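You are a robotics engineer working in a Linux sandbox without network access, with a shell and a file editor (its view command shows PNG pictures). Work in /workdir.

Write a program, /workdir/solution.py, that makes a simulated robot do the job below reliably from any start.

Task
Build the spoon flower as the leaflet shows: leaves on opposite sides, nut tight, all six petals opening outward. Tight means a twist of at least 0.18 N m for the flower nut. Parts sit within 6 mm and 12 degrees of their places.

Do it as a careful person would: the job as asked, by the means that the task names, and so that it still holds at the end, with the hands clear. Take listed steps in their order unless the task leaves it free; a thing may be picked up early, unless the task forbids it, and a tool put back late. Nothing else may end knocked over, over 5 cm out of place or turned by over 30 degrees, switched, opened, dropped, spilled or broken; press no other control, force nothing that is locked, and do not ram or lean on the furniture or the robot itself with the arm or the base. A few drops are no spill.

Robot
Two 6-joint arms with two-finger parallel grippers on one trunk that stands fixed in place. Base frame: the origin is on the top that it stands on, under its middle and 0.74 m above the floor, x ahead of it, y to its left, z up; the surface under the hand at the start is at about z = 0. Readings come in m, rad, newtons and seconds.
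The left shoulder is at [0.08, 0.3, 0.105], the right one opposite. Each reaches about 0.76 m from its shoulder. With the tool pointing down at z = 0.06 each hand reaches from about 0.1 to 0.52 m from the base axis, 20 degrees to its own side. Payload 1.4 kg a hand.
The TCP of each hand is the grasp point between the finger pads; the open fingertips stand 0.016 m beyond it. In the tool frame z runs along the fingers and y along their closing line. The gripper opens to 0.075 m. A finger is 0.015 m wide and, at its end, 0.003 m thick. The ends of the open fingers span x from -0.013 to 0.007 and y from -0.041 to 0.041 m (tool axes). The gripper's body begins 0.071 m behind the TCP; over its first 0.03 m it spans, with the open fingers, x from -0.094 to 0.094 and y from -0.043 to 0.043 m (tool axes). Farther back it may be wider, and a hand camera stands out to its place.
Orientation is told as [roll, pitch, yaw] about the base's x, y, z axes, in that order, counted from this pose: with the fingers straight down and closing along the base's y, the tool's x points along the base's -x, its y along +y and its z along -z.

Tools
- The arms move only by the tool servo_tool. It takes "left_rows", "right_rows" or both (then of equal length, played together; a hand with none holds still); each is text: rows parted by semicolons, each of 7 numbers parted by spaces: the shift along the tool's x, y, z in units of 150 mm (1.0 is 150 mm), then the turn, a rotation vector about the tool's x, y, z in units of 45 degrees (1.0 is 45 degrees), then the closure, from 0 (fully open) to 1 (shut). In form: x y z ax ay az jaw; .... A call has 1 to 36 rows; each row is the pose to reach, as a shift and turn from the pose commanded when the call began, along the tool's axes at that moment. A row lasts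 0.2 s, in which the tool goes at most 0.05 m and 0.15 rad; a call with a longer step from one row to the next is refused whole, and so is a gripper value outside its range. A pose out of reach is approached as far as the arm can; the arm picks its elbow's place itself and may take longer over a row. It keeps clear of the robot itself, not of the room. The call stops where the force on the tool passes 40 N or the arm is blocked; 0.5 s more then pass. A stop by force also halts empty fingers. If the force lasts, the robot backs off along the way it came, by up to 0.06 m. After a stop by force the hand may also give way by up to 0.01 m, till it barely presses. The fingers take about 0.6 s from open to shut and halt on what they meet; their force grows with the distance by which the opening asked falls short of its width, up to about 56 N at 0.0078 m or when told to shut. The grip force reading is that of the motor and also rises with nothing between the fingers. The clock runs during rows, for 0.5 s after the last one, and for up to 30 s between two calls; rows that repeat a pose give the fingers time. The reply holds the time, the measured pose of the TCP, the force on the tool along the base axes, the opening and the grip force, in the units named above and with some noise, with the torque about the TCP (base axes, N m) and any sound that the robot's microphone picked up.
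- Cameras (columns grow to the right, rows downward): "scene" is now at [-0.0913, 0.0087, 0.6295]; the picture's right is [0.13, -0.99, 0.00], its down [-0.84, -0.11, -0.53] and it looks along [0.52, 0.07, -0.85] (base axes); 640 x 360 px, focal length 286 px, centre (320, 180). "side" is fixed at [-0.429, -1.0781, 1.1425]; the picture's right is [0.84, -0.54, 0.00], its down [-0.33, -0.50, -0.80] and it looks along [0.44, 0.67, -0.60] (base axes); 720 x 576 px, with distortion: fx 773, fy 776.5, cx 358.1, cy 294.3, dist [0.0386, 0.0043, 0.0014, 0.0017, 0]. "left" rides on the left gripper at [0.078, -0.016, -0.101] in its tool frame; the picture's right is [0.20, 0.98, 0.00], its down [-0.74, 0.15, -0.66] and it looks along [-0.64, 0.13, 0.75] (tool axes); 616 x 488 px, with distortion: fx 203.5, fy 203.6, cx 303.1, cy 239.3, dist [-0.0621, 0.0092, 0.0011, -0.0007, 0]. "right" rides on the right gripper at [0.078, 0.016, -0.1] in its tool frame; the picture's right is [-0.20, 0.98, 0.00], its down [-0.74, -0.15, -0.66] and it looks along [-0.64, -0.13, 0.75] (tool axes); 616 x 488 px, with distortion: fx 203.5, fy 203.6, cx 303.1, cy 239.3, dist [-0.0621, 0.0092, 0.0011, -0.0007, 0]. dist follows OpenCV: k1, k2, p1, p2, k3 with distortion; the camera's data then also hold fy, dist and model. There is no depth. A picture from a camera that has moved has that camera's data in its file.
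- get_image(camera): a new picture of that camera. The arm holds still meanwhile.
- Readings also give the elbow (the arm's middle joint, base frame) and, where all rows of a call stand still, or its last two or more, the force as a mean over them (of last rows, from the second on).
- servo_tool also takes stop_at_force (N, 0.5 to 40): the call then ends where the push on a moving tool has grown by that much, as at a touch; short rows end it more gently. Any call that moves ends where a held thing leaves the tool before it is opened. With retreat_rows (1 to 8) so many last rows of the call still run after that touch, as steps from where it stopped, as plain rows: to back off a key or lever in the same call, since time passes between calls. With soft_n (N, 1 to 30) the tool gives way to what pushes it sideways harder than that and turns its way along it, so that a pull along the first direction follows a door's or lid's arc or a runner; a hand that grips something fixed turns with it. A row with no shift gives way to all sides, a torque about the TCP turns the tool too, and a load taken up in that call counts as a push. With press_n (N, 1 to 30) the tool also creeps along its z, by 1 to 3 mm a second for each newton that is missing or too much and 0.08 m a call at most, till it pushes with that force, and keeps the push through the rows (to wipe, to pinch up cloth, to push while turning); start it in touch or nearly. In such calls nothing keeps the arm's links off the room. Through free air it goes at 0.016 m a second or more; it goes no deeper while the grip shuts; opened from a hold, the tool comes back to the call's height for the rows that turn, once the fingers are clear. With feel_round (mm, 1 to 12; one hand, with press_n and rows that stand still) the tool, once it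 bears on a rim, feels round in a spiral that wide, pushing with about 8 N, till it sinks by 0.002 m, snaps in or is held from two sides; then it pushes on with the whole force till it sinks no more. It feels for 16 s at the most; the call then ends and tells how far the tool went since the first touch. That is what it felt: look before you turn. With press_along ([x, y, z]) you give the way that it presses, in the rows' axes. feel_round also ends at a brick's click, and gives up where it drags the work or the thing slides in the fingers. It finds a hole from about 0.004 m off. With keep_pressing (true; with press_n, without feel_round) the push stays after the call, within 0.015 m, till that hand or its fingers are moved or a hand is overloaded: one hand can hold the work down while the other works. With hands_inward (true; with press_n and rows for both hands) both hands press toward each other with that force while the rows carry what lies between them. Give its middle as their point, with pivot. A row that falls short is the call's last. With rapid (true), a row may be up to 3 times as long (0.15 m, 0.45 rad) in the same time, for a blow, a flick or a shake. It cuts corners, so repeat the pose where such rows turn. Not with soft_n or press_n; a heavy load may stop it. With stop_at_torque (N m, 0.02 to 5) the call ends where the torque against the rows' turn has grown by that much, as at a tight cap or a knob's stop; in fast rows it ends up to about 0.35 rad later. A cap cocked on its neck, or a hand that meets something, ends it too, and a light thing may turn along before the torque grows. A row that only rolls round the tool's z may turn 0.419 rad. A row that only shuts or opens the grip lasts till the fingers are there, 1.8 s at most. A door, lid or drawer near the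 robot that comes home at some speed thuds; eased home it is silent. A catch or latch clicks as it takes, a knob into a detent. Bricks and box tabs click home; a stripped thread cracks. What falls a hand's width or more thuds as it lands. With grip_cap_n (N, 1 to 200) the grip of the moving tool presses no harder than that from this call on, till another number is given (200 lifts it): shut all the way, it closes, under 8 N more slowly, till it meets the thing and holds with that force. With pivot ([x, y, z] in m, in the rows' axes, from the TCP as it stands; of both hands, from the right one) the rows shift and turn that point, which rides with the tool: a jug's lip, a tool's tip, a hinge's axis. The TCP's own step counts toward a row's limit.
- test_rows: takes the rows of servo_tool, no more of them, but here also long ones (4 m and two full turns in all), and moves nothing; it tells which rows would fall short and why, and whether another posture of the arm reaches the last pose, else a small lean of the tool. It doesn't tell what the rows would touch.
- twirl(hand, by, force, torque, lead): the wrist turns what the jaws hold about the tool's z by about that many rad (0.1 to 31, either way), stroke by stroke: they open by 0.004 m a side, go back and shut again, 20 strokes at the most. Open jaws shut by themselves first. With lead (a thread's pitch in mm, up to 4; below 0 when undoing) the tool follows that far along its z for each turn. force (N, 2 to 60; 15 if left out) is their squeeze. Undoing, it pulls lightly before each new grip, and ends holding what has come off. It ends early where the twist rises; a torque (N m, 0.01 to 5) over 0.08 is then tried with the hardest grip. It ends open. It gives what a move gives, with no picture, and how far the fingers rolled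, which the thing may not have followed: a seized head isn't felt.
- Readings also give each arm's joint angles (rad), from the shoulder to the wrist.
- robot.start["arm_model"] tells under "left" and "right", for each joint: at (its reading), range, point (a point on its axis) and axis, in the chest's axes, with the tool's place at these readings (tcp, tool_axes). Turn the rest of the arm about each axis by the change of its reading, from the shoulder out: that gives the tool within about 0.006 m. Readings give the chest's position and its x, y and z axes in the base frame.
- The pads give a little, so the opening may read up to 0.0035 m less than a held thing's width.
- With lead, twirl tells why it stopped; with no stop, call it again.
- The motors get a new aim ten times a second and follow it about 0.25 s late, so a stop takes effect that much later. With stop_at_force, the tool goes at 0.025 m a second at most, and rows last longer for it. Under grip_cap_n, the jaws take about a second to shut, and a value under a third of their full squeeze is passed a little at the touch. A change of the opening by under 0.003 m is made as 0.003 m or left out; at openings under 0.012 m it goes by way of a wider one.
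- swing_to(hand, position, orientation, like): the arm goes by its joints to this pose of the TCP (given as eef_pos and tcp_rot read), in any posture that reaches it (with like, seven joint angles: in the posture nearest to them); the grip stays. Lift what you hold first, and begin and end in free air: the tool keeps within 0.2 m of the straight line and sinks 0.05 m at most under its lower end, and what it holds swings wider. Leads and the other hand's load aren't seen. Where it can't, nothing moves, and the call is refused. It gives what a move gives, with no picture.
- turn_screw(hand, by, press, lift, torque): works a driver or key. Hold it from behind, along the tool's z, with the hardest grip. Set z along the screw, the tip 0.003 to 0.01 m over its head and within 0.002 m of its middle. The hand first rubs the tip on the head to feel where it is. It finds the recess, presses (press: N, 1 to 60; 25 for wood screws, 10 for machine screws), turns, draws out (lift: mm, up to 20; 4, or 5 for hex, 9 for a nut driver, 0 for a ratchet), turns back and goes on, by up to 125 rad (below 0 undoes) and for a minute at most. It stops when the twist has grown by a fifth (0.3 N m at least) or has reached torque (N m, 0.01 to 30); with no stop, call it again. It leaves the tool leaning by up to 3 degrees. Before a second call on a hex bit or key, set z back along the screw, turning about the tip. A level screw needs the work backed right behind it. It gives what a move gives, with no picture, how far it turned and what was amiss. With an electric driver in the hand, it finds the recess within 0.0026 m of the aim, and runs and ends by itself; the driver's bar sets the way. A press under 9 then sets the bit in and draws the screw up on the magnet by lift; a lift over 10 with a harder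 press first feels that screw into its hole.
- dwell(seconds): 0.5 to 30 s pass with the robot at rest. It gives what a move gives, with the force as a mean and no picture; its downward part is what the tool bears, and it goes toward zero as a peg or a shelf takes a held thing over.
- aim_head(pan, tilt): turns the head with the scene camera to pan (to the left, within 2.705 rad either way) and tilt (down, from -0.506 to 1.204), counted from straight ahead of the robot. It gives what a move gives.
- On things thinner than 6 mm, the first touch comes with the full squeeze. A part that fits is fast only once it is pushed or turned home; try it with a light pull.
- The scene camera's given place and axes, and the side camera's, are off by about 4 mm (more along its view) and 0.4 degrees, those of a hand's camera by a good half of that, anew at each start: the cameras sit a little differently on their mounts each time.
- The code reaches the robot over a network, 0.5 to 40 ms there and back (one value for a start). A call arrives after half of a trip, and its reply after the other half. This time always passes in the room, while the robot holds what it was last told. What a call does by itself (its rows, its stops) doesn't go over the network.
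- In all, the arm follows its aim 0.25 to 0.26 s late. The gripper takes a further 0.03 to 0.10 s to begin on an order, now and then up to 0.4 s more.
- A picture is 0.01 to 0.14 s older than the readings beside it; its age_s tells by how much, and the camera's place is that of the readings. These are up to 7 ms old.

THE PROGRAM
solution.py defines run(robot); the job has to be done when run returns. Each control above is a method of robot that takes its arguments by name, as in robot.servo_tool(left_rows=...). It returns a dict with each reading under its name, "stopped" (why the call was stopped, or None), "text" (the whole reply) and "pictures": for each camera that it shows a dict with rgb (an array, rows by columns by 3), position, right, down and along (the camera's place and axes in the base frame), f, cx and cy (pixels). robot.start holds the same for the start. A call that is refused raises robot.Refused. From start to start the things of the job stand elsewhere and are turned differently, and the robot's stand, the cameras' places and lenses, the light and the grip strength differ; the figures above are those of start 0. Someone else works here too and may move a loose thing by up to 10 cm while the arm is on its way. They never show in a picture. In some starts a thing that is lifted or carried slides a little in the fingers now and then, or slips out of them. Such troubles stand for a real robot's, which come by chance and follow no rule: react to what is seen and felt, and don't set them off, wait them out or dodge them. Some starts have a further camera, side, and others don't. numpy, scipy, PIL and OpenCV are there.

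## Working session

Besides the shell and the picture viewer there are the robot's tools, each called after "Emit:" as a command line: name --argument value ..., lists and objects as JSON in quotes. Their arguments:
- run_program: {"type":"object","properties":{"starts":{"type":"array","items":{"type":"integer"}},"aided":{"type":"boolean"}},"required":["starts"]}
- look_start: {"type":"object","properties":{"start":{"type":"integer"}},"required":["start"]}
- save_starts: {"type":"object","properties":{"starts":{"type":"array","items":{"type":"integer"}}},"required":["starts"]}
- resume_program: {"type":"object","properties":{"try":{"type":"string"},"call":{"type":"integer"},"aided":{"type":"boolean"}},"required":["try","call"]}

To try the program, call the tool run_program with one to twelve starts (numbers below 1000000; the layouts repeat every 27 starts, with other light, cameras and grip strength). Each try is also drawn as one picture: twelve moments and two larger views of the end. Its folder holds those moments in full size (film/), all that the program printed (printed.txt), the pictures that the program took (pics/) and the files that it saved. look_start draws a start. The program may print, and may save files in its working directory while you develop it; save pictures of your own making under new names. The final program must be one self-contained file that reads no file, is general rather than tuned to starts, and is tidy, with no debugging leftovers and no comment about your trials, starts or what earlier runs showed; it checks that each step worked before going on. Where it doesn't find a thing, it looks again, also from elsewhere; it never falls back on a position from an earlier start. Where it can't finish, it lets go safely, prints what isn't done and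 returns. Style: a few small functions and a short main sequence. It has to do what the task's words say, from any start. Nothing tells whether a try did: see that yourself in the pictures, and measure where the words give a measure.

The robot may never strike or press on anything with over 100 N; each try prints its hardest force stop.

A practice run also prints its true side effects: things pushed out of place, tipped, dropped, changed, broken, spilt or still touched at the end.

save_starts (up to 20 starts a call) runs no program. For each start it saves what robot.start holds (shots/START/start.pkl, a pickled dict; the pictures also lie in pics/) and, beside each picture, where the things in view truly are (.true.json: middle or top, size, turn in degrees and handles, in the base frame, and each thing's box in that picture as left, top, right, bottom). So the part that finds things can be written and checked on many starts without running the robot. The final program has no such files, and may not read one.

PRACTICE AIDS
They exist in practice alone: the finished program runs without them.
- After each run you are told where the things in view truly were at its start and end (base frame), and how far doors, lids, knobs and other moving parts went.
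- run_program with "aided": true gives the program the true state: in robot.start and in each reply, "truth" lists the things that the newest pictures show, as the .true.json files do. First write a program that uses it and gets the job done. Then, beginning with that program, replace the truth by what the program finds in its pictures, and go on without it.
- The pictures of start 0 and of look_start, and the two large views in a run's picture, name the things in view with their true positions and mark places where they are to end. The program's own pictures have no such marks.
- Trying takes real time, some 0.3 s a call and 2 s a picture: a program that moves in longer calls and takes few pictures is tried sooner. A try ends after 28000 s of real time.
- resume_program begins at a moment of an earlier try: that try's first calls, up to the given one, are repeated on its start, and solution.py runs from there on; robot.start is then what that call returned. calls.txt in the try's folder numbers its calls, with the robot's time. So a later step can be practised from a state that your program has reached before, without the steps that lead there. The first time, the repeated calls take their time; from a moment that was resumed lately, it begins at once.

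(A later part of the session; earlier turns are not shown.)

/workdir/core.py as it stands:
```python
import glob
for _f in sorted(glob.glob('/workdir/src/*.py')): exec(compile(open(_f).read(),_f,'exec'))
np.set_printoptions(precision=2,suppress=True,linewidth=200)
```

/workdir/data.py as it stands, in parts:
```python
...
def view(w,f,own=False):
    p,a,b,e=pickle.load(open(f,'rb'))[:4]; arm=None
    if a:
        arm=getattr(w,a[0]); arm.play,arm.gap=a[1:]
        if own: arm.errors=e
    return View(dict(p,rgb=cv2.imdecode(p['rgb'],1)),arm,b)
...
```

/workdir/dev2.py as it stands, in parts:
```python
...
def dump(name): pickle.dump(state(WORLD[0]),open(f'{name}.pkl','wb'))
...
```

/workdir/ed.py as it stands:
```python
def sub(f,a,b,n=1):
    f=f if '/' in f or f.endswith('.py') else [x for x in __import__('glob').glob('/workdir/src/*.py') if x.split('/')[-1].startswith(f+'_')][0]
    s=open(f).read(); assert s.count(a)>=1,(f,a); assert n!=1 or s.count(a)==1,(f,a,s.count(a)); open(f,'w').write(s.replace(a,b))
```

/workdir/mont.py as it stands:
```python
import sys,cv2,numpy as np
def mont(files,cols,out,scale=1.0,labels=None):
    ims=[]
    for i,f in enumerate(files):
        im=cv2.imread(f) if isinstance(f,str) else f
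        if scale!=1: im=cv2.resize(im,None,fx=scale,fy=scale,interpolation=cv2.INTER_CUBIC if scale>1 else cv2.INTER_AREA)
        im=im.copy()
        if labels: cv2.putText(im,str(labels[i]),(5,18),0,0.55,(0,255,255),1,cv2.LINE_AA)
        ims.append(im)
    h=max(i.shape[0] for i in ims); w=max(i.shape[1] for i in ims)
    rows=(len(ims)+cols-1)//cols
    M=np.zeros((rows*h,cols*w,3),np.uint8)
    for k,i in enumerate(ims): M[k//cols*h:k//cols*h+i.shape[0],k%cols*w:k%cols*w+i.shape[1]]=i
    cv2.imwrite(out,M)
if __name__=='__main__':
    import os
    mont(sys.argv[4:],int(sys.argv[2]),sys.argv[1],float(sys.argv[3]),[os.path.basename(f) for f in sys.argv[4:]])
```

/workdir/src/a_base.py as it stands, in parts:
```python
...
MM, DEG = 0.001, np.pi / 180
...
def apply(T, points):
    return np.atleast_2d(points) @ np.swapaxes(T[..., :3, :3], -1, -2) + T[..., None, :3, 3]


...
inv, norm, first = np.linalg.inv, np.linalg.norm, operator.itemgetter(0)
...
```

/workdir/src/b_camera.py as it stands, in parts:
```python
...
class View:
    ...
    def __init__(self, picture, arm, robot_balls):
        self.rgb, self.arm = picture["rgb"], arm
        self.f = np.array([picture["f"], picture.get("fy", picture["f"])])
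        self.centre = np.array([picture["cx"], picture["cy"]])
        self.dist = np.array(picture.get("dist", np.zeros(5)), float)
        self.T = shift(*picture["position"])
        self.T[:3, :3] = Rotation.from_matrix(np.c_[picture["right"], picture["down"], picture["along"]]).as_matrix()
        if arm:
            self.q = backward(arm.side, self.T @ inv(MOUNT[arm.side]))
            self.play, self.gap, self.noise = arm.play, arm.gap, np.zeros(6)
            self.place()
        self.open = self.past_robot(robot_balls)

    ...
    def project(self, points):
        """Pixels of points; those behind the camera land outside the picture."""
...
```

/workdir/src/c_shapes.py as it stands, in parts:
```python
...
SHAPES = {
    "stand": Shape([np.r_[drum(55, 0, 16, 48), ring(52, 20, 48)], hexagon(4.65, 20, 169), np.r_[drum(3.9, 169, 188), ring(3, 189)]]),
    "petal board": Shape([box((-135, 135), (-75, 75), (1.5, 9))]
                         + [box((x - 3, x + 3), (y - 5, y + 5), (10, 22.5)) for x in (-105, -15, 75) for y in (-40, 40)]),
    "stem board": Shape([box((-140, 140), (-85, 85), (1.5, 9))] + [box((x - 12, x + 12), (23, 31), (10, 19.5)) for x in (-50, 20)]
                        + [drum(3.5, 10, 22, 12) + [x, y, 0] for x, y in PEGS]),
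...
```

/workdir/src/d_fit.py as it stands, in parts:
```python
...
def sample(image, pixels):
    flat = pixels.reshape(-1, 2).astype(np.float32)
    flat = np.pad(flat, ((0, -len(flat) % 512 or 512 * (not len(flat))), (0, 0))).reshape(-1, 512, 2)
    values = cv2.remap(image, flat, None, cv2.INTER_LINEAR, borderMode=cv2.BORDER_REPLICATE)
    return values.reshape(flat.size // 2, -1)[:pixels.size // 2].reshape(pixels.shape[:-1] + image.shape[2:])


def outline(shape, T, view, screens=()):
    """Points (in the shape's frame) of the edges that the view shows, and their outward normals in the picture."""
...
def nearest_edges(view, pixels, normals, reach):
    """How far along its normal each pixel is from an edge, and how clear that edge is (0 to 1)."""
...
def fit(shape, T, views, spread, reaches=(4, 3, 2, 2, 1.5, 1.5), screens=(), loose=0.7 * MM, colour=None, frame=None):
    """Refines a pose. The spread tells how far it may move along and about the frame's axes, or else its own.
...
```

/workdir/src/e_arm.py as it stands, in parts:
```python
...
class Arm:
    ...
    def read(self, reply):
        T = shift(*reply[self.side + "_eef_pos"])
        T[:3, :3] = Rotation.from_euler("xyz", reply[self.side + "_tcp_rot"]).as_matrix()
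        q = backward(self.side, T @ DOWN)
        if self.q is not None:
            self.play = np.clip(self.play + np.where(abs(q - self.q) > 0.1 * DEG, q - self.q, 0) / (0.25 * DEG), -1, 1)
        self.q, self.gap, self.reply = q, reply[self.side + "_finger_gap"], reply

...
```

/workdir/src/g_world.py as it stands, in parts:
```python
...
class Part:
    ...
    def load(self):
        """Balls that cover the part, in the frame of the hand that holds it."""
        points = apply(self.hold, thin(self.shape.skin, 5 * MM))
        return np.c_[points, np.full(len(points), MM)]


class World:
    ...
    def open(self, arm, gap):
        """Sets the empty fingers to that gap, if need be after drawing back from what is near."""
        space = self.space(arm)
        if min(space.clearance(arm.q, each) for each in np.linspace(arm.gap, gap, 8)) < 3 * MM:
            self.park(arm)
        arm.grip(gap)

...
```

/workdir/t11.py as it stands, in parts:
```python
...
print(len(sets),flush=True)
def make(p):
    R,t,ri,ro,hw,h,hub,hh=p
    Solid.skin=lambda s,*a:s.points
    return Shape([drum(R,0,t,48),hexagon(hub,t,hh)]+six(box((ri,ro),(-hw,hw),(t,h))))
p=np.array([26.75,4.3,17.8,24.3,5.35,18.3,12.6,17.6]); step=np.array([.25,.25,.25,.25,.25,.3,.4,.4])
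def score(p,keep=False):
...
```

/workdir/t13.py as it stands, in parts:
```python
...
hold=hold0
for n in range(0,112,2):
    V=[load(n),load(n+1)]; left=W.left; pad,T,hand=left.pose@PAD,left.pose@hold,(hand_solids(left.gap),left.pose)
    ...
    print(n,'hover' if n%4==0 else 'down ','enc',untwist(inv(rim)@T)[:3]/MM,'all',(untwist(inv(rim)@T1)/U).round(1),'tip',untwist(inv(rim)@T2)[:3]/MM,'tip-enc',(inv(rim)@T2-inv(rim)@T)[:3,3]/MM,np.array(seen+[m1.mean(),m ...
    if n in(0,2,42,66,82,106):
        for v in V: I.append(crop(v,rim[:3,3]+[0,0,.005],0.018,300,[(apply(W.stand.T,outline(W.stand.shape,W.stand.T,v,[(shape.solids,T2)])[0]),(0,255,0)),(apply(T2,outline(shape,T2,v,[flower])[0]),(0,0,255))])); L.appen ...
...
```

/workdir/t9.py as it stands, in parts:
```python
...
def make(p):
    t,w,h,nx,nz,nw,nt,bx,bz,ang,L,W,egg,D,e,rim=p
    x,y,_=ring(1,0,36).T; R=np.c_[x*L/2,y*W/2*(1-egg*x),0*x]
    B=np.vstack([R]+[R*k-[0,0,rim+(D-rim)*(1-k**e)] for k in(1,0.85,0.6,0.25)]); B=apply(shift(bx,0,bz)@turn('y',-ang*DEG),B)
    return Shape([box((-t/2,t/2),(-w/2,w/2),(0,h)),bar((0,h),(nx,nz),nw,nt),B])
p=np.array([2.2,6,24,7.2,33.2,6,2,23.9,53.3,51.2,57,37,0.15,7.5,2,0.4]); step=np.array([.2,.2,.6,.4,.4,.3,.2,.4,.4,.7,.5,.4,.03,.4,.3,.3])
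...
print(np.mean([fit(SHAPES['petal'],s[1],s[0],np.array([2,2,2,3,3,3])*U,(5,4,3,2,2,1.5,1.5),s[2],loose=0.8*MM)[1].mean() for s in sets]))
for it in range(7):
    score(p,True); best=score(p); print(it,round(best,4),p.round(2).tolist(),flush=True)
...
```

```bash
cd /workdir; cut -c1-190 runs/048*/log.txt
```

```text
   10 c992 v2 1.5 0 0 hover [0.3 0.6 3.7] down [ 1.6 -1.1 -3.7 -0.6 -0.4  0. ] IN (array([-0.06,  0.27, -0.4 ]), np.float64(0.5304230391531097)) [0.8, -0.2, 1.3]
   18 c999 v4 1.5 1 0 hover [1.5 0.7 4.2] down [ 2.4 -1.3 -2.8 -0.4 -0.1  0.1] IN  [0.4, 0.0, 1.1]
   29 c1008 v6 1.5 -1 0 hover [-0.8  0.4  4.2] down [ 1.2 -0.4 -0.2  0.  -0.4  0.2] --  [-0.5, 0.2, 2.8]
   43 c1019 v10 1.5 0 1 hover [0.8 2.2 4.9] down [0.6 1.6 1.1 0.3 0.1 0.1] -- (array([ 0.57,  2.53, -1.18]), np.float64(0.5061016231303894)) [-0.3, 0.1, 1.6]
   50 c1025 v10 1.5 0 -1 hover [ 0.5 -0.8  4. ] down [ 1.5 -2.  -3.5 -0.5 -0.4  0.2] IN  [1.0, -1.7, 2.6]
   59 c1032 v10 1.5 1.7 0 hover [1.8 0.4 3.7] down [ 2.3 -1.7 -2.4 -0.4 -0.1  0.2] --  [1.3, -0.4, 0.2]
   72 c1041 v12 1.5 -1.7 0 hover [-1.1  1.3  3.9] down [-0.7  0.9  1.2  0.4 -0.   0. ] -- (array([ 0.76,  1.81, -0.98]), np.float64(0.49254044651097234)) [0.9, -0.6, 3.1]
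   80 c1047 v12 1.5 0 1.7 hover [0.5 1.9 4.1] down [ 1.2  3.1  0.9  0.3 -0.1 -0.1] --  [1.0, -0.5, 2.6]
   89 c1054 v12 1.5 0 -1.7 hover [-0.1 -2.   3.1] down [ 1.5 -2.6 -3.3 -0.3 -0.4  0.2] IN  [0.7, -0.4, 1.3]
  102 c1063 v14 1.5 1.2 1.2 hover [1.5 1.9 3.3] down [ 2.8  1.7  1.3  0.1 -0.1  0. ] -- (array([ 1.16,  3.31, -0.81]), np.float64(0.4729324609799616)) [0.0, -0.6, 2.8]
  111 c1070 v14 1.5 -1.2 -1.2 hover [-1.4 -0.6  4.4] down [ 0.6 -0.7  0.1  0.1 -0.1  0. ] --  [0.0, 0.0, 4.2]
  119 c1077 v14 1.5 1.2 -1.2 hover [ 2.4 -0.4  3.9] down [ 2.5 -2.2 -2.5 -0.3 -0.3  0.2] IN  [1.0, 0.5, 0.3]
  132 c1086 v16 1.5 -1.2 1.2 hover [-1.2  2.   3.8] down [-0.6  2.3  1.4  0.3  0.1  0.2] -- (array([ 1.75,  2.86, -1.07]), np.float64(0.5067331889089867)) [0.5, -0.8, 1.3]
  141 c1093 v16 3 0 0 hover [0.7 0.6 4.1] down [ 1.7  0.7  0.2  0.1 -0.2 -0.1] --  [1.3, -0.6, 3.5]
  151 c1102 v18 3 1 0 hover [2.2 0.3 3.2] down [ 2.1  0.1  0.3  0.2 -0.2 -0. ] --  [0.1, -0.3, 2.3]
  161 c1111 v20 3 -1 0 hover [-1.5  0.3  4.3] down [ 0.7  0.6  0.   0.  -0.2 -0.2] -- (array([-0.13,  2.83, -0.48]), np.float64(0.5110820696683123)) [0.1, -0.3, 2.9]
  169 c1118 v20 3 0 1 hover [0.9 1.7 4.4] down [ 1.6  1.9  0.1  0.  -0.2 -0.1] --  [0.1, -0.9, 5.1]
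  177 c1124 v20 3 0 -1 hover [ 0.3 -0.2  3.9] down [ 1.3 -0.6  0.   0.1 -0.1 -0. ] --  [0.2, -1.5, 4.8]
  188 c1133 v22 3 1.7 0 hover [1.9 0.2 3.7] down [ 3.8  0.2 -0.3  0.  -0.2 -0. ] -- (array([-0.22,  3.36, -0.15]), np.float64(0.49140389535081136)) [1.3, -0.6, 4.8]
  197 c1140 v22 3 -1.7 0 hover [-0.6  1.   3.7] down [-0.2  0.2 -0.2  0.2 -0.3 -0.2] --  [-0.9, -0.5, 2.9]
  206 c1147 v22 3 0 1.7 hover [0.2 2.2 3.5] down [ 1.9  1.6 -0.8 -0.  -0.4 -0. ] --  [0.4, -0.7, 1.9]
  218 c1156 v24 3 0 -1.7 hover [ 1.  -0.8  4. ] down [ 2.4 -1.5 -1.2 -0.  -0.4 -0.1] -- (array([ 0.44,  4.19, -0.42]), np.float64(0.45969150968376465)) [-0.9, -0.6, 4.7]
  226 c1163 v24 3 1.2 1.2 hover [1.7 1.2 3.3] down [ 4.1  1.5 -1.7 -0.1 -0.5 -0. ] --  [0.8, -1.1, 3.6]
  239 c1170 v24 3 -1.2 -1.2 hover [1.6 1.9 4.8] down [ 2.3 -0.  -1.3  0.1 -0.5 -0.5] --  [0.5, -1.1, 3.2]
  255 c1179 v26 3 1.2 -1.2 hover [ 2.5 -1.   3.2] down [ 3.9 -1.1 -1.5  0.  -0.4 -0.2] -- (array([-1.2 ,  4.64, -0.48]), np.float64(0.5075712348532158)) [-0.3, 1.0, 3.8]
  267 c1186 v26 3 -1.2 1.2 hover [-0.2  2.6  2.7] down [ 1.1  1.7 -2.6 -0.2 -0.6  0. ] IN  [1.2, -0.2, 1.6]
```

```bash
cd /workdir
cat > t14.py <<'E'
"""compare ways to locate edges"""
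from show import *
import core
U=np.repeat([MM,DEG],3)
if not os.path.exists('/tmp/sets.pkl'):
    import re
    s=open('t11.py').read(); exec(s[:s.index('def make')]); H=[(v,T,scr,'holder') for v,T,scr in sets]; H=[([v],T,scr,k) for v,T,scr,k in H]
    s=open('t9.py').read(); exec(s[:s.index('def make')]); H+=[(*x,'petal') for x in sets]
    pickle.dump(H,open('/tmp/sets.pkl','wb'))
H=pickle.load(open('/tmp/sets.pkl','rb'))
old=core.slopes
def variant(gamma,blur,cw):
    M=np.float32([[.25,.5,.25],[2*cw,-2*cw,0],[cw,cw,-2*cw]]).T/gamma
    def slopes(view,pixels,normals,reach):
        if getattr(view,'key',0)!=(gamma,blur): view.key=gamma,blur; view.lin=cv2.GaussianBlur((view.rgb.astype(np.float32)+12)**gamma,(0,0),blur)
        offsets=np.arange(-reach-1,reach+1.01,0.5); strip=sample(view.lin,pixels[:,None]+offsets[:,None]*normals[:,None])
        return offsets[1:-1],norm((strip[:,2:]-strip[:,:-2])/strip.mean(1,keepdims=True)@M,axis=-1)
    return slopes
for name,f in [('log',old)]+[((g,b,c),variant(g,b,c)) for g,b,c in[(1,.7,1),(1,.7,.5),(2.2,.7,.5),(1.5,.7,.5),(1,.5,.5),(1,.5,.3),(1,1,.5),(.5,.7,.5)]]:
    core.slopes=f; out={'holder':[],'petal':[]}
    for V,T,scr,k in H:
        T,met=fit(SHAPES[k],T,V,np.array([2,2,2,2,2,2])*U,(5,4,3,2,2,1.5,1.5),scr,loose=0.8*MM); 
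        miss=np.concatenate([np.c_[nearest_edges(v,v.project(apply(T,P)),N,2)] for v in V for P,N in[outline(SHAPES[k],T,v,scr)]]); out[k].append([met.mean(),np.average(miss[:,0],weights=miss[:,1]**4)])
    print(name,{k:np.mean(v,0).round(3).tolist() for k,v in out.items()})
E
time OMP_NUM_THREADS=1 timeout 400 python3 -u t14.py | tail -10
```

```text
58 right 0.122 -157 39; 59 left 0.132 75 26; 63 left 0.184 148 31; 64 right 0.136 -122 17; 65 right 0.173 -53 17; 66 left 0.148 133 16; 102 left 0.13 104 40; 103 right 0.167 -175 15; 106 left 0.11 153 32; 107 right 0.106 -121 17; 136 right 0.106 178 38; 137 right 0.177 -69 33; 141 left 0.162 158 29; 146 right 0.138 -169 34; 153 left 0.153 156 22; 272 right 0.174 -175 8; 275 right 0.179 -166 31; 17
log {'holder': [0.488, -0.057], 'petal': [0.56, -0.045]}
(1, 0.7, 1) {'holder': [0.523, -0.092], 'petal': [0.599, -0.13]}
(1, 0.7, 0.5) {'holder': [0.503, -0.082], 'petal': [0.576, -0.132]}
(2.2, 0.7, 0.5) {'holder': [0.483, -0.017], 'petal': [0.545, -0.169]}
(1.5, 0.7, 0.5) {'holder': [0.5, -0.052], 'petal': [0.567, -0.148]}
(1, 0.5, 0.5) {'holder': [0.53, -0.073], 'petal': [0.6, -0.127]}
(1, 0.5, 0.3) {'holder': [0.519, -0.061], 'petal': [0.586, -0.12]}
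(1, 1, 0.5) {'holder': [0.471, -0.061], 'petal': [0.546, -0.128]}
(0.5, 0.7, 0.5) {'holder': [0.501, -0.067], 'petal': [0.576, -0.109]}
real	2m20.311s
user	2m19.280s
sys	0m0.578s
```

```bash
cd /workdir; grep -n "tones(" src/*.py | cut -c1-150; sed -n 1,12p src/d_fit.py; ls runs | tail -3; cat t4.py | head -40
```

```text
src/d_fit.py:3:def tones(view):
src/d_fit.py:41:    strip = sample(tones(view), pixels[:, None] + offsets[:, None] * normals[:, None])
src/i_find.py:22:    tone = np.vstack([sample(tones(view), view.project(cells))[view.shows(view.project(cells))] for view in views])
src/i_find.py:62:        view.colours = colours(tones(view) - self.bench[view.arm])
src/i_find.py:136:        printed = norm(np.gradient(tones(view)[..., 0]), axis=0) > 0.04
src/j_survey.py:7:    tone, shown = sample(tones(view), pixels), view.shows(pixels)
src/j_survey.py:158:        strip = sample(tones(view), view.project(apply(stand @ turn("z", heading(eye)), cells)))
# ---------------------------------------------------------------- fitting shapes to the edges in pictures

def tones(view):
    """Lightness and two colour channels, all independent of the exposure."""
    if not hasattr(view, "tones"):
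        log = np.log(cv2.GaussianBlur(view.rgb.astype(np.float32), (0, 0), 0.7) + 12)
        r, g, b = cv2.split(log)
        colour = cv2.GaussianBlur(np.dstack([2 * (r - g), r + g - 2 * b]), (0, 0), 0.6)
        view.tones = np.dstack([(r + 2 * g + b) / 4, colour])
    return view.tones


046_start25
047_start25
048_start25
"""petal finding on the tour views of a run"""
from show import *
f=folder_of(sys.argv[1]); S=pickle.load(open(f+'/survey0.pkl','rb')); w=world(); w.end=S['end']; V=[]
for n in range(1,25):
    p,a,b,e=pickle.load(open(f'{f}/view{n}.pkl','rb'))[:4]; arm=getattr(w,a[0]); arm.play,arm.gap=a[1:]; V.append(View(dict(p,rgb=cv2.imdecode(p['rgb'],1)),arm,b))
things=find_fixtures(w,V); Q=Votes(V,w.end); P=Q.peaks('petal',40); TT=[t for t in S['truth'] if t['name']=='spoon petal']
st=[t for t in S['truth'] if t['name']=='flower stand']; off=things[0].T[:3,3]-st[0]['centre']; off[2]=0; I=[];L=[]
for t in TT:
    k,T=truth_pose(t); T=shift(*off)@T; c=apply(T,[0.024,0,0.05])[0]; d=norm((P-c)[:,:2],axis=1); i=d.argmin(); part=examine(Q,'petal',P[i]); vs=Q.nearest(c)
    F,met=fit(SHAPES[k],T,vs,[8*MM]*3+[10*DEG]*3,(5,4,3,2,2,1.5),loose=1.2*MM)
    print(t['centre'],t['tilt'],'peak',i,round(d[i]/MM),'score',round(part.score,2),'err',round(norm(part.middle-off-t['centre'])/MM),'at truth',round(met.mean(),2),[round(float(norm(v.eye-c)),2) for v in vs[:4]],[round(float(guess(Q,'petal',p,P[i],y)[1]),2) for p in (58,-130) for y in (0,3)])
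    for v in vs[:3]: I.append(crop(v,c,0.06,200)); L.append('')
    for v in vs[:3]:
        u=copy.copy(v); u.rgb=np.uint8([(200,200,200),(200,150,90),(0,160,0),(255,120,0),(255,255,0),(40,40,255),(0,0,0)])[v.colours]; I.append(crop(u,c,0.06,200)); L.append('')
mont(I,6,f'v/{sys.argv[2]}.png',1,L)
```

```bash
cd /workdir; python3 - <<'E'
from ed import *
sub('d','''def tones(view):
    """Lightness and two colour channels, all independent of the exposure."""
    if not hasattr(view, "tones"):
        log = np.log(cv2.GaussianBlur(view.rgb.astype(np.float32), (0, 0), 0.7) + 12)
        r, g, b = cv2.split(log)
        colour = cv2.GaussianBlur(np.dstack([2 * (r - g), r + g - 2 * b]), (0, 0), 0.6)
        view.tones = np.dstack([(r + 2 * g + b) / 4, colour])
    return view.tones
''','''TONES = np.float32([[0.25, 0.5, 0.25], [2, -2, 0], [1, 1, -2]]).T


def tones(view):
    """Lightness and two colour channels, all independent of the exposure."""
    return np.log(cv2.GaussianBlur(view.smooth, (0, 0), 0.6)) @ TONES
''')
sub('d','''    strip = sample(tones(view), pixels[:, None] + offsets[:, None] * normals[:, None])
    return offsets[1:-1], norm(strip[:, 2:] - strip[:, :-2], axis=-1)''','''    strip = sample(view.smooth, pixels[:, None] + offsets[:, None] * normals[:, None])
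    return offsets[1:-1], norm((strip[:, 2:] - strip[:, :-2]) / strip.mean(1, keepdims=True) @ TONES, axis=-1)''')
sub('b','''        self.rgb, self.arm = picture["rgb"], arm
''','''        self.rgb, self.arm = picture["rgb"], arm
        self.smooth = cv2.GaussianBlur(self.rgb.astype(np.float32) + 12, (0, 0), 0.7)
''')
E
sed -i 's/for n in range(0,112,2)/for n in range(0,70,2)/; s/if n in(0,2,42,66,82,106)/if n in(0,2,42,66,20,62)/' t13.py; OMP_NUM_THREADS=1 timeout 300 python3 -u t13.py | cut -c1-170 | awk 'NR%2==0 || NR>30'; sed -i 's/^p=np.array(\[26.75,4.3,17.8,24.3,5.35,18.3,12.6,17.6\])/p=np.array([26.7,4.4,17.8,24.2,5.3,18.3,12.6,18])/' t11.py; sed -i 's/^p=np.array(\[2.2,6,24.*\]); step/p=np.array([2,6.4,24.8,7.3,32.8,6.2,1.8,23.8,53.9,50.7,57.8,36.5,.13,8.3,2.2,.1]); step/; s/range(7)/range(4)/; s/    return Shape(\[box/    Solid.skin=lambda s,*a:s.points\n    return Shape([box/' t9.py; cp v/a.png v/b.png; (OMP_NUM_THREADS=1 timeout 280 python3 -u t11.py | tail -2 >/tmp/h.txt & OMP_NUM_THREADS=1 timeout 280 python3 -u t9.py | tail -3 > /tmp/p.txt; wait); cat /tmp/h.txt /tmp/p.txt
```

```text
2 down  enc [-1.   -0.31  0.38] all [ 0.   1.  -0.3 -0.2 -0.1 -2.1] tip [-0.44  0.84 -0.39] tip-enc [ 0.57  1.15 -0.78] [0.61 0.63 0.55 0.49]
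6 down  enc [-0.69 -0.42  0.5 ] all [ 0.2  0.8 -0.4 -0.   0.3 -1.7] tip [-0.3   0.55 -0.44] tip-enc [ 0.38  0.96 -0.94] [0.59 0.6  0.58 0.44]
10 down  enc [-2.98 -0.29  1.52] all [-3.1  0.3  1.2 -0.1  1.7 -2.3] tip [-3.3   0.34  1.22] tip-enc [-0.32  0.63 -0.3 ] [0.61 0.59 0.6  0.55]
14 down  enc [-1.37  0.74  1.02] all [-1.2  1.6  0.4 -0.6  1.4 -1.5] tip [-1.37  1.71  0.73] tip-enc [-0.    0.97 -0.29] [0.53 0.61 0.61 0.52]
18 down  enc [-1.49 -0.39  0.89] all [-0.6  0.7  0.2 -0.4  1.3 -0.6] tip [-0.84  0.67  0.36] tip-enc [ 0.65  1.06 -0.53] [0.61 0.59 0.59 0.55]
22 down  enc [-0.4  -0.05  0.53] all [-0.3  0.9 -0.2 -0.2  1.5 -0.3] tip [-0.69  0.85 -0.34] tip-enc [-0.3   0.9  -0.87] [0.6  0.59 0.6  0.51]
26 down  enc [-3.76 -0.05  1.78] all [-3.1  1.2  0.9 -0.   1.7 -0.1] tip [-3.25  1.19  0.91] tip-enc [ 0.51  1.24 -0.87] [0.61 0.59 0.6  0.55]
30 down  enc [-2.92  2.18  1.5 ] all [-2.4  3.4  0.9  0.3  1.9  0.1] tip [-2.65  3.49  0.83] tip-enc [ 0.27  1.31 -0.67] [0.61 0.59 0.59 0.59]
34 down  enc [-1.88 -1.09  1.39] all [-2.3 -0.3  0.8  0.2  1.9  0.2] tip [-2.7  -0.35  0.91] tip-enc [-0.82  0.74 -0.48] [0.61 0.6  0.6  0.53]
38 down  enc [-0.31  0.75  1.22] all [-1.   1.6  0.5 -0.2  2.   0.2] tip [-1.24  1.52  0.54] tip-enc [-0.94  0.77 -0.68] [0.6  0.62 0.62 0.57]
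42 down  enc [-0.44 -0.55 -0.05] all [ 0.   0.7 -0.8  0.1  1.7  0.4] tip [-0.13  0.7  -0.58] tip-enc [ 0.31  1.24 -0.54] [0.61 0.59 0.62 0.5 ]
46 down  enc [-2.86 -2.1   1.4 ] all [-3.  -1.8  0.9 -0.3  2.1  1. ] tip [-3.2  -1.7   0.84] tip-enc [-0.33  0.4  -0.56] [0.61 0.59 0.59 0.55]
50 down  enc [-0.66 -1.28  0.23] all [ 0.4 -0.1 -0.7  0.1  1.4  1.3] tip [ 0.02 -0.3  -0.91] tip-enc [ 0.68  0.98 -1.14] [0.59 0.58 0.61 0.53]
54 down  enc [-3.26  1.17  1.6 ] all [-2.5  2.2  1.1  1.2  1.8  0.1] tip [-3.07  2.08  0.72] tip-enc [ 0.19  0.92 -0.87] [0.62 0.6  0.58 0.58]
58 down  enc [-2.27  0.92  1.51] all [-2.5  1.4  0.7  0.6  1.7  0.8] tip [-3.06  1.29  0.83] tip-enc [-0.79  0.37 -0.67] [0.63 0.6  0.61 0.58]
60 hover enc [-0.39 -0.89  5.14] all [-0.9 -0.4  4.5 -0.2  1.5  0.5] tip [-1.45 -0.47  4.28] tip-enc [-1.06  0.41 -0.86] [0.61 0.57 0.58 0.59]
62 down  enc [-0.73  0.82  0.15] all [ 0.5  1.5 -0.4  0.4  1.2  1.5] tip [-0.04  1.22 -0.41] tip-enc [ 0.69  0.4  -0.56] [0.6  0.59 0.6  0.43]
64 hover enc [-0.5  -0.65  5.81] all [-1.  -1.1  5.2 -0.9  1.6  0.4] tip [-1.07 -1.1   5.06] tip-enc [-0.56 -0.45 -0.75] [0.61 0.59 0.6  0.58]
66 down  enc [ 0.56  0.67 -4.67] all [ 0.6  0.8 -5.6  0.2  0.5  0.8] tip [ 0.11  0.58 -5.51] tip-enc [-0.45 -0.09 -0.84] [0.52 0.6  0.58 0.46]
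68 hover enc [-1.86 -0.48  5.08] all [-2.  -0.4  4.2 -0.6  1.2  0.1] tip [-2.16 -0.29  4.3 ] tip-enc [-0.3   0.2  -0.78] [0.63 0.57 0.61 0.62]
2 0.5859 [26.95, 4.4, 17.87, 24.26, 5.23, 18.26, 12.6, 18.4] depth -0.09 yaw 0.61
3 0.5955 [26.93, 4.3, 17.87, 24.22, 5.2, 18.11, 12.58, 18.8] depth -0.1 yaw 0.64
1 0.5752 [1.81, 6.44, 24.8, 7.05, 32.8, 6.2, 1.8, 23.8, 54.01, 50.7, 57.8, 36.9, 0.14, 8.64, 2.15, 0.1]
2 0.5788 [1.81, 6.44, 24.8, 7.45, 32.8, 6.2, 1.8, 23.8, 54.01, 50.7, 57.61, 36.9, 0.14, 8.82, 2.15, 0.05]
3 0.5808 [2.01, 6.44, 24.8, 7.45, 32.8, 6.2, 1.8, 23.8, 53.97, 50.7, 57.61, 36.75, 0.14, 8.82, 2.15, 0.05]
```

View /workdir/v/b.png

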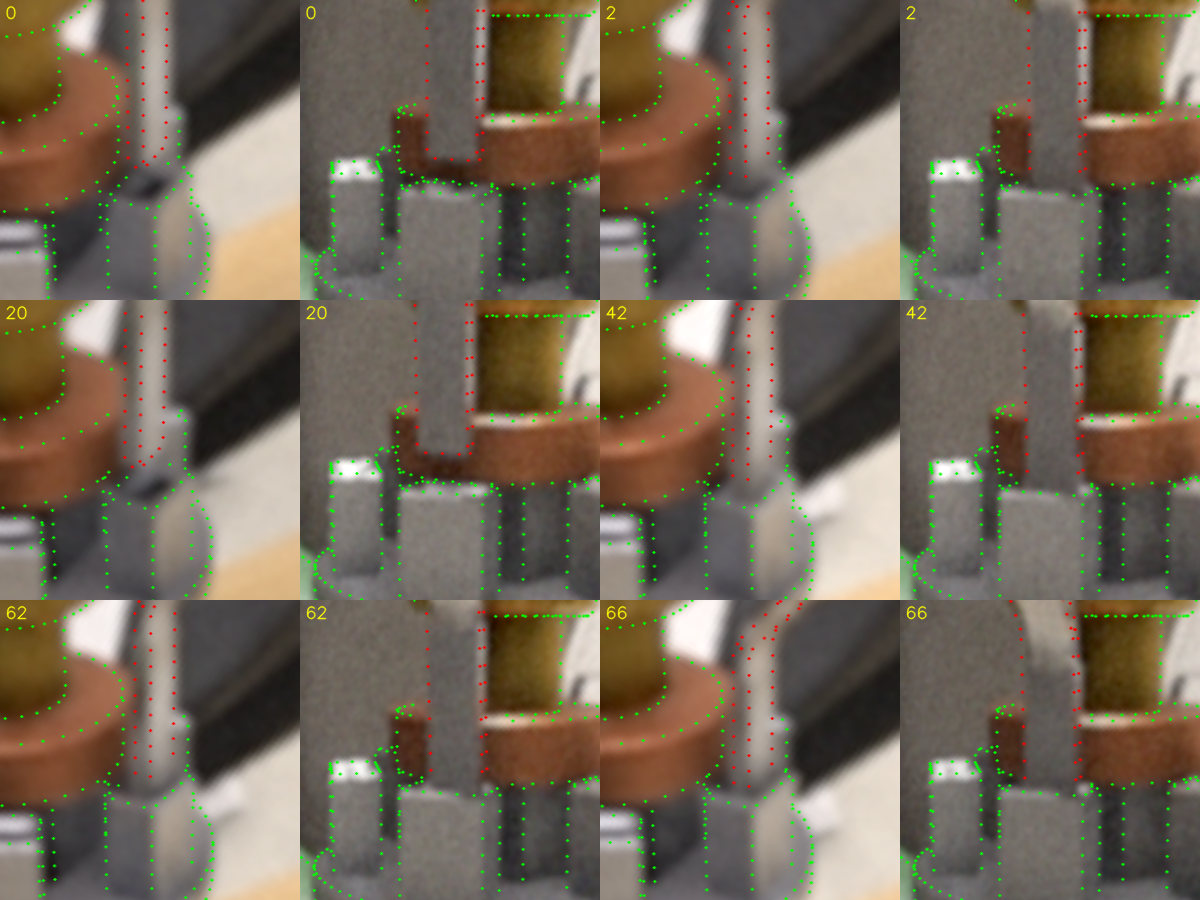

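```bash
cd /workdir
grep -h "lowered\|confirm\|MOUNT" runs/04[234]*/log.txt | cut -c1-215; grep -h measure runs/044*/log.txt | head -24 | cut -c1-200
```

```text
  121 c166 v0 MOUNT 0 sleeve
  175 c207 v4   lowered [-1.12  0.33 54.63 -0.12  0.65  3.91]
  186 c219 v6   confirm 0 True [61 85 75 75 66] [ 0.    0.    0.    0.    0.   -0.11] true-seen [ 0.   0.  -0.5] yaw 9.0/128 tilt 0/0.0
  186 c219 v6 MOUNT 1 leaf
  277 c290 v14   lowered [ 0.08  0.23 54.36  0.14 -0.02  0.05]
  298 c311 v18   confirm 1 False [24 46 64 65 68 22 35 27]  true-seen [ 2.15 -0.96 -1.35] yaw -88.0/-92 tilt 3/0.0
  139 c318 v2   confirm 1 True [46 46 34 49 47 46 46 24] [-0.   -0.    0.    0.    0.    3.32] true-seen [ 2.15 -0.96 -1.35] yaw -88.0/-92 tilt 3/0.0
  141 c318 v2 MOUNT 2 sleeve
    8 c319 v0 MOUNT 2 sleeve
   67 c373 v7   lowered [-0.27 -0.13  9.16 -0.14  0.61  0.11] [2.3 1.9 1.2 0.8 1.2 0.9 1.2 1.6 1.5 2.2 2.7 4.3 2.8 4.6 5.  4.7 4.7 5.5 5.3]
   80 c386 v9   confirm 2 True [58 72 72 72 71 72 73 72] [-0.    0.    0.    0.    0.    3.69] true-seen [ 0.  -1.   0.5] yaw -57.0/148 tilt 1/0.0
   80 c386 v9 MOUNT 3 leaf
  170 c464 v17   lowered [ 1.14  0.78  4.98 -0.06 -0.14  0.22] [ 1.8 -0.5  1.6  2.9  2.7  1.   1.3  0.3  0.8  0.6  1.4  1.4  0.5]
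  178 c473 v19   confirm 3 True [35 42 33 34 38 33 38 35] [0.  0.  0.  0.  0.  0.9] true-seen [-1.15  1.96 -2.35] yaw 90.0/88 tilt 3/0.0
  178 c473 v19 MOUNT 4 sleeve
  222 c517 v26   lowered [-0.47  0.2   1.54  0.23  0.24 -0.13] [0.7 1.3 1.8 0.8 1.7 0.5 0.8 0.6 1.4 0.1 1.7 2.7]
  231 c526 v28   confirm 4 True [65 64 65 52 64 65 64 64] [-0.   -0.    0.    0.    0.   -2.24] true-seen [ 0.   0.  -0.5] yaw 72.0/-132 tilt 2/0.0
  231 c526 v28 MOUNT 5 holder
  300 c584 v38   lowered [ 1.11 -0.84  1.26  0.12 -0.03 -0.14] [ 0.6  0.1  0.  -0.1 -0.8  2.5]
  310 c594 v40   confirm 5 True [56 56 44 51 55 56 56 45] [-0.   -0.    0.    0.    0.   -0.39] true-seen [ 0.   0.  -0.5] yaw 28.0/-152 tilt 0/0.0
  310 c594 v40 MOUNT 6 disc
  374 c650 v45   lowered [ 0.1   0.29  2.26 -0.04  0.21  0.02] [0.9 1.3 3.4]
  384 c658 v47   confirm 6 True [59 59 53 57 56 57 56 57] [ 0.   -0.    0.    0.    0.    3.27] true-seen [ 0.   0.  -0.5] yaw 100.0/168 tilt 0/0.0
  384 c658 v47 MOUNT 7 nut
  437 c699 v54   lowered [ 1.09  1.01  1.28  0.45 -0.32  0.24] [2.5]
  446 c708 v56   confirm 7 True [63 64 64 62 61 64 64 66] [-0.   -0.    0.    0.    0.    5.93] true-seen [ 0.   0.  -0.5] yaw 101.0/-92 tilt 0/0.0
  685 c860 v58   confirm 7 True [66 67 67 68 67 68 68 64] [-0.   -0.    0.    0.    0.    9.36] true-seen [ 0.   0.  -0.5] yaw 80.0/-92 tilt 0/0.0
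  695 c867 v60   confirm 5 True [51 51 38 43 51 50 44 30] [ 0.   -0.    0.    0.    0.   -3.51] true-seen [ 0.  -0.  -0.5] yaw 24.0/-152 tilt 0/0.0
  695 c867 v60 MOUNT 8 petal
 1003 c1062 v102   lowered [0.17 0.87 2.14 0.44 0.06 0.01] [-0.5  2.   3.3]
 1017 c1074 v104   confirm 8 True [48 53 53 50 44 52 53 52] [0.21 0.5  1.81 0.4  3.95 2.36] true-seen [-1.81 -2.15 -0.76] yaw -154.0/-156 tilt 4/0.0
 1017 c1074 v104 MOUNT 9 petal
 1189 c1207 v136   lowered [ 0.27  0.89  3.61  0.17 -0.67  0.17] [1.6 4.9]
 1199 c1216 v138   confirm 9 True [38 55 57 55 44 55 54 54] [ 0.14  0.48  1.26 -1.42  3.56 -1.82] true-seen [ 2.81 -1.22 -0.76] yaw -34.0/-36 tilt 4/0.0
 1199 c1216 v138 MOUNT 10 petal
   32 c343 v3    measure [53 51 56 56 73] off [-0.07 -0.52  8.73  0.03 -0.21  0.03] hold [-0.8  0.7  0.5 -0.   0.   0. ] true-seen [-0.4  -0.37 -1.23] yaw -57.0/148 tilt 0/0.2
   39 c349 v5    measure [55 54 52 57 72] off [-0.07 -0.34  4.21 -0.   -0.04  0.01] hold [ 0.4 -0.3  0.6 -0.  -0.   0. ] true-seen [-0.25 -0.25 -1.71] yaw -57.0/148 tilt 0/0.0
   42 c352 v7    measure [57 56 50 47 70] off [ 0.54 -0.44 -4.21 -0.09 -0.04  0.03] hold [ 0.   0.7 -0.6 -0.   0.   0. ] true-seen [ 0.23 -0.63 -1.29] yaw -57.0/148 tilt 0/0.1
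  130 c438 v13    measure [29 19 21 27 41 23 21 39] off [ 2.99 -0.24 11.01  0.3  -0.28  0.18] hold [-0.2  1.4 -2.7 -0.   0.   0. ] true-seen [-0.47 -0.91 -2.55] yaw 89.0/88 tilt 1/0.4
  137 c444 v15    measure [12 18 19 29 42 30 25 42] off [ 0.14  0.2   6.19 -0.11  0.09 -0.04] hold [ 0.4 -0.  -0.1 -0.   0.   0. ] true-seen [ 0.07 -0.22 -2.48] yaw 89.0/88 tilt 0/0.1
  141 c447 v17    measure [2 19 20 29 41 21 22 45] off [ 0.58  0.67 -5.56  0.07 -0.07  0.13] hold [ 0.3 -0.3 -0.4 -0.   0.   0. ] true-seen [ 0.57 -0.61 -1.84] yaw 89.0/88 tilt 1/0.1
  202 c497 v22    measure [51 47 43 54 70] off [-0.37 -0.08  8.36 -0.37 -0.11 -0.16] hold [-0.1  1.   0.7 -0.   0.   0. ] true-seen [-0.3  -0.27 -1.86] yaw 72.0/-132 tilt 1/0.4
  208 c502 v24    measure [50 52 44 54 58] off [-0.57 -0.18  4.58  0.03 -0.   -0.09] hold [0.3 0.7 0.3 0.  0.  0. ] true-seen [-0.24 -0.55 -1.08] yaw 72.0/-132 tilt 0/0.0
  210 c505 v26    measure [52 53 57 60 55] off [ 0.2   0.54 -6.19  0.03  0.    0.14] hold [ 0.1 -0.9  0.1  0.   0.  -0. ] true-seen [-0.26 -0.5  -1.31] yaw 73.0/-132 tilt 0/0.0
  252 c550 v30    measure [43 36 29 35 49 36 34 49] off [ 0.49 -1.2   8.02 -0.35 -0.2  -0.11] hold [ 0.  -0.4  0.   0.  -0.  -0. ] true-seen [ 1.95  0.21 -2.52] yaw 28.0/-152 tilt 1/0.4
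  255 c553 v31    measure [43 36 29 36 50 36 32 50] off [ 0.39  0.02  5.15 -0.01 -0.08 -0.12] hold [-0.2 -0.  -0.1  0.  -0.  -0. ] true-seen [ 2.33  0.2  -2.65] yaw 28.0/-152 tilt 0/0.1
  258 c555 v32    measure [57 49 52] off [ 1.43 -0.85 -0.63  0.64  0.12 -0.15] hold [-0.   0.2 -0.   0.  -0.   0. ] true-seen [ 1.73 -0.15 -1.87] yaw 28.0/-152 tilt 1/0.7
  267 c561 v33    measure [59 26 30 35 48 37 29 48] off [-1.01  0.87  5.25 -0.08 -0.03  0.12] hold [ 0.1 -0.8  0.   0.  -0.  -0. ] true-seen [ 1.69  0.3  -2.75] yaw 28.0/-152 tilt 0/0.1
  273 c566 v34    measure [42 36 30 36 50 38 31 50] off [-0.73 -0.62  4.55 -0.08 -0.03  0.12] hold [ 0.3  0.4  0.1  0.  -0.  -0. ] true-seen [ 1.64  0.12 -2.05] yaw 28.0/-152 tilt 0/0.1
  276 c568 v35    measure [42 35 30 36 49 39 30 49] off [-0.2  -0.66  4.94 -0.01 -0.08 -0.07] hold [-0.1  0.4 -0.1  0.  -0.  -0. ] true-seen [ 2.12  0.32 -2.44] yaw 28.0/-152 tilt 0/0.1
  279 c570 v36    measure [60 60 50] off [-0.89  0.98  1.62  1.08  0.65  0.04] hold [ 0.   0.2  0.   0.  -0.  -0. ] true-seen [ 1.92  0.34 -2.12] yaw 29.0/-152 tilt 1/1.3
  287 c576 v37    measure [28 20 30 37 50 35 28 50] off [ 1.06  0.09  3.69 -0.14 -0.12 -0.05] hold [ 0.3 -1.   0.2  0.   0.   0. ] true-seen [ 1.86  0.6  -2.19] yaw 28.0/-152 tilt 0/0.2
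  290 c578 v38    measure [60 63 51] off [ 1.65 -0.37 -6.25 -0.16  0.03 -0.04] hold [ 0.   0.7 -0.   0.  -0.  -0. ] true-seen [ 2.62  0.48 -2.25] yaw 28.0/-152 tilt 0/0.2
  360 c640 v43    measure [50 50 78] off [-0.2  -1.69  7.87 -0.2  -0.6   0.05] hold [-0.6  0.4 -0.2 -0.   0.   0. ] true-seen [ 0.43 -0.59 -1.37] yaw 101.0/168 tilt 1/0.6
  367 c645 v44    measure [48 51 75] off [-0.42 -0.18  5.51  0.1   0.01 -0.13] hold [-0.2  0.6 -0.1 -0.   0.   0. ] true-seen [-0.44 -0.1  -2.01] yaw 100.0/168 tilt 0/0.1
  370 c647 v45    measure [45 48 67] off [ 0.02  0.03 -4.66 -0.04  0.09 -0.  ] hold [ 0. -0. -0.  0.  0. -0.] true-seen [ 0.03  0.02 -1.84] yaw 101.0/168 tilt 0/0.1
  411 c685 v50    measure [47 50 36 42 65] off [-0.25 -0.13 10.05 -0.42  0.24 -0.09] hold [-1.2  0.3 -0.7 -0.   0.   0. ] true-seen [ 0.03 -0.2  -1.55] yaw 101.0/-92 tilt 0/0.5
  417 c691 v52    measure [24 24 38 40 69] off [-0.39  0.13  5.36  0.06 -0.07  0.13] hold [-0.1 -0.2  0.5 -0.  -0.   0. ] true-seen [-0.13  0.6  -1.86] yaw 101.0/-92 tilt 0/0.1
  422 c694 v54    measure [22 23 43 39 53] off [ 1.27  0.85 -2.73  0.35 -0.26  0.13] hold [-0.7 -0.2  0.4  0.   0.  -0. ] true-seen [-0.74  1.23 -1.77] yaw 101.0/-92 tilt 0/0.4
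```

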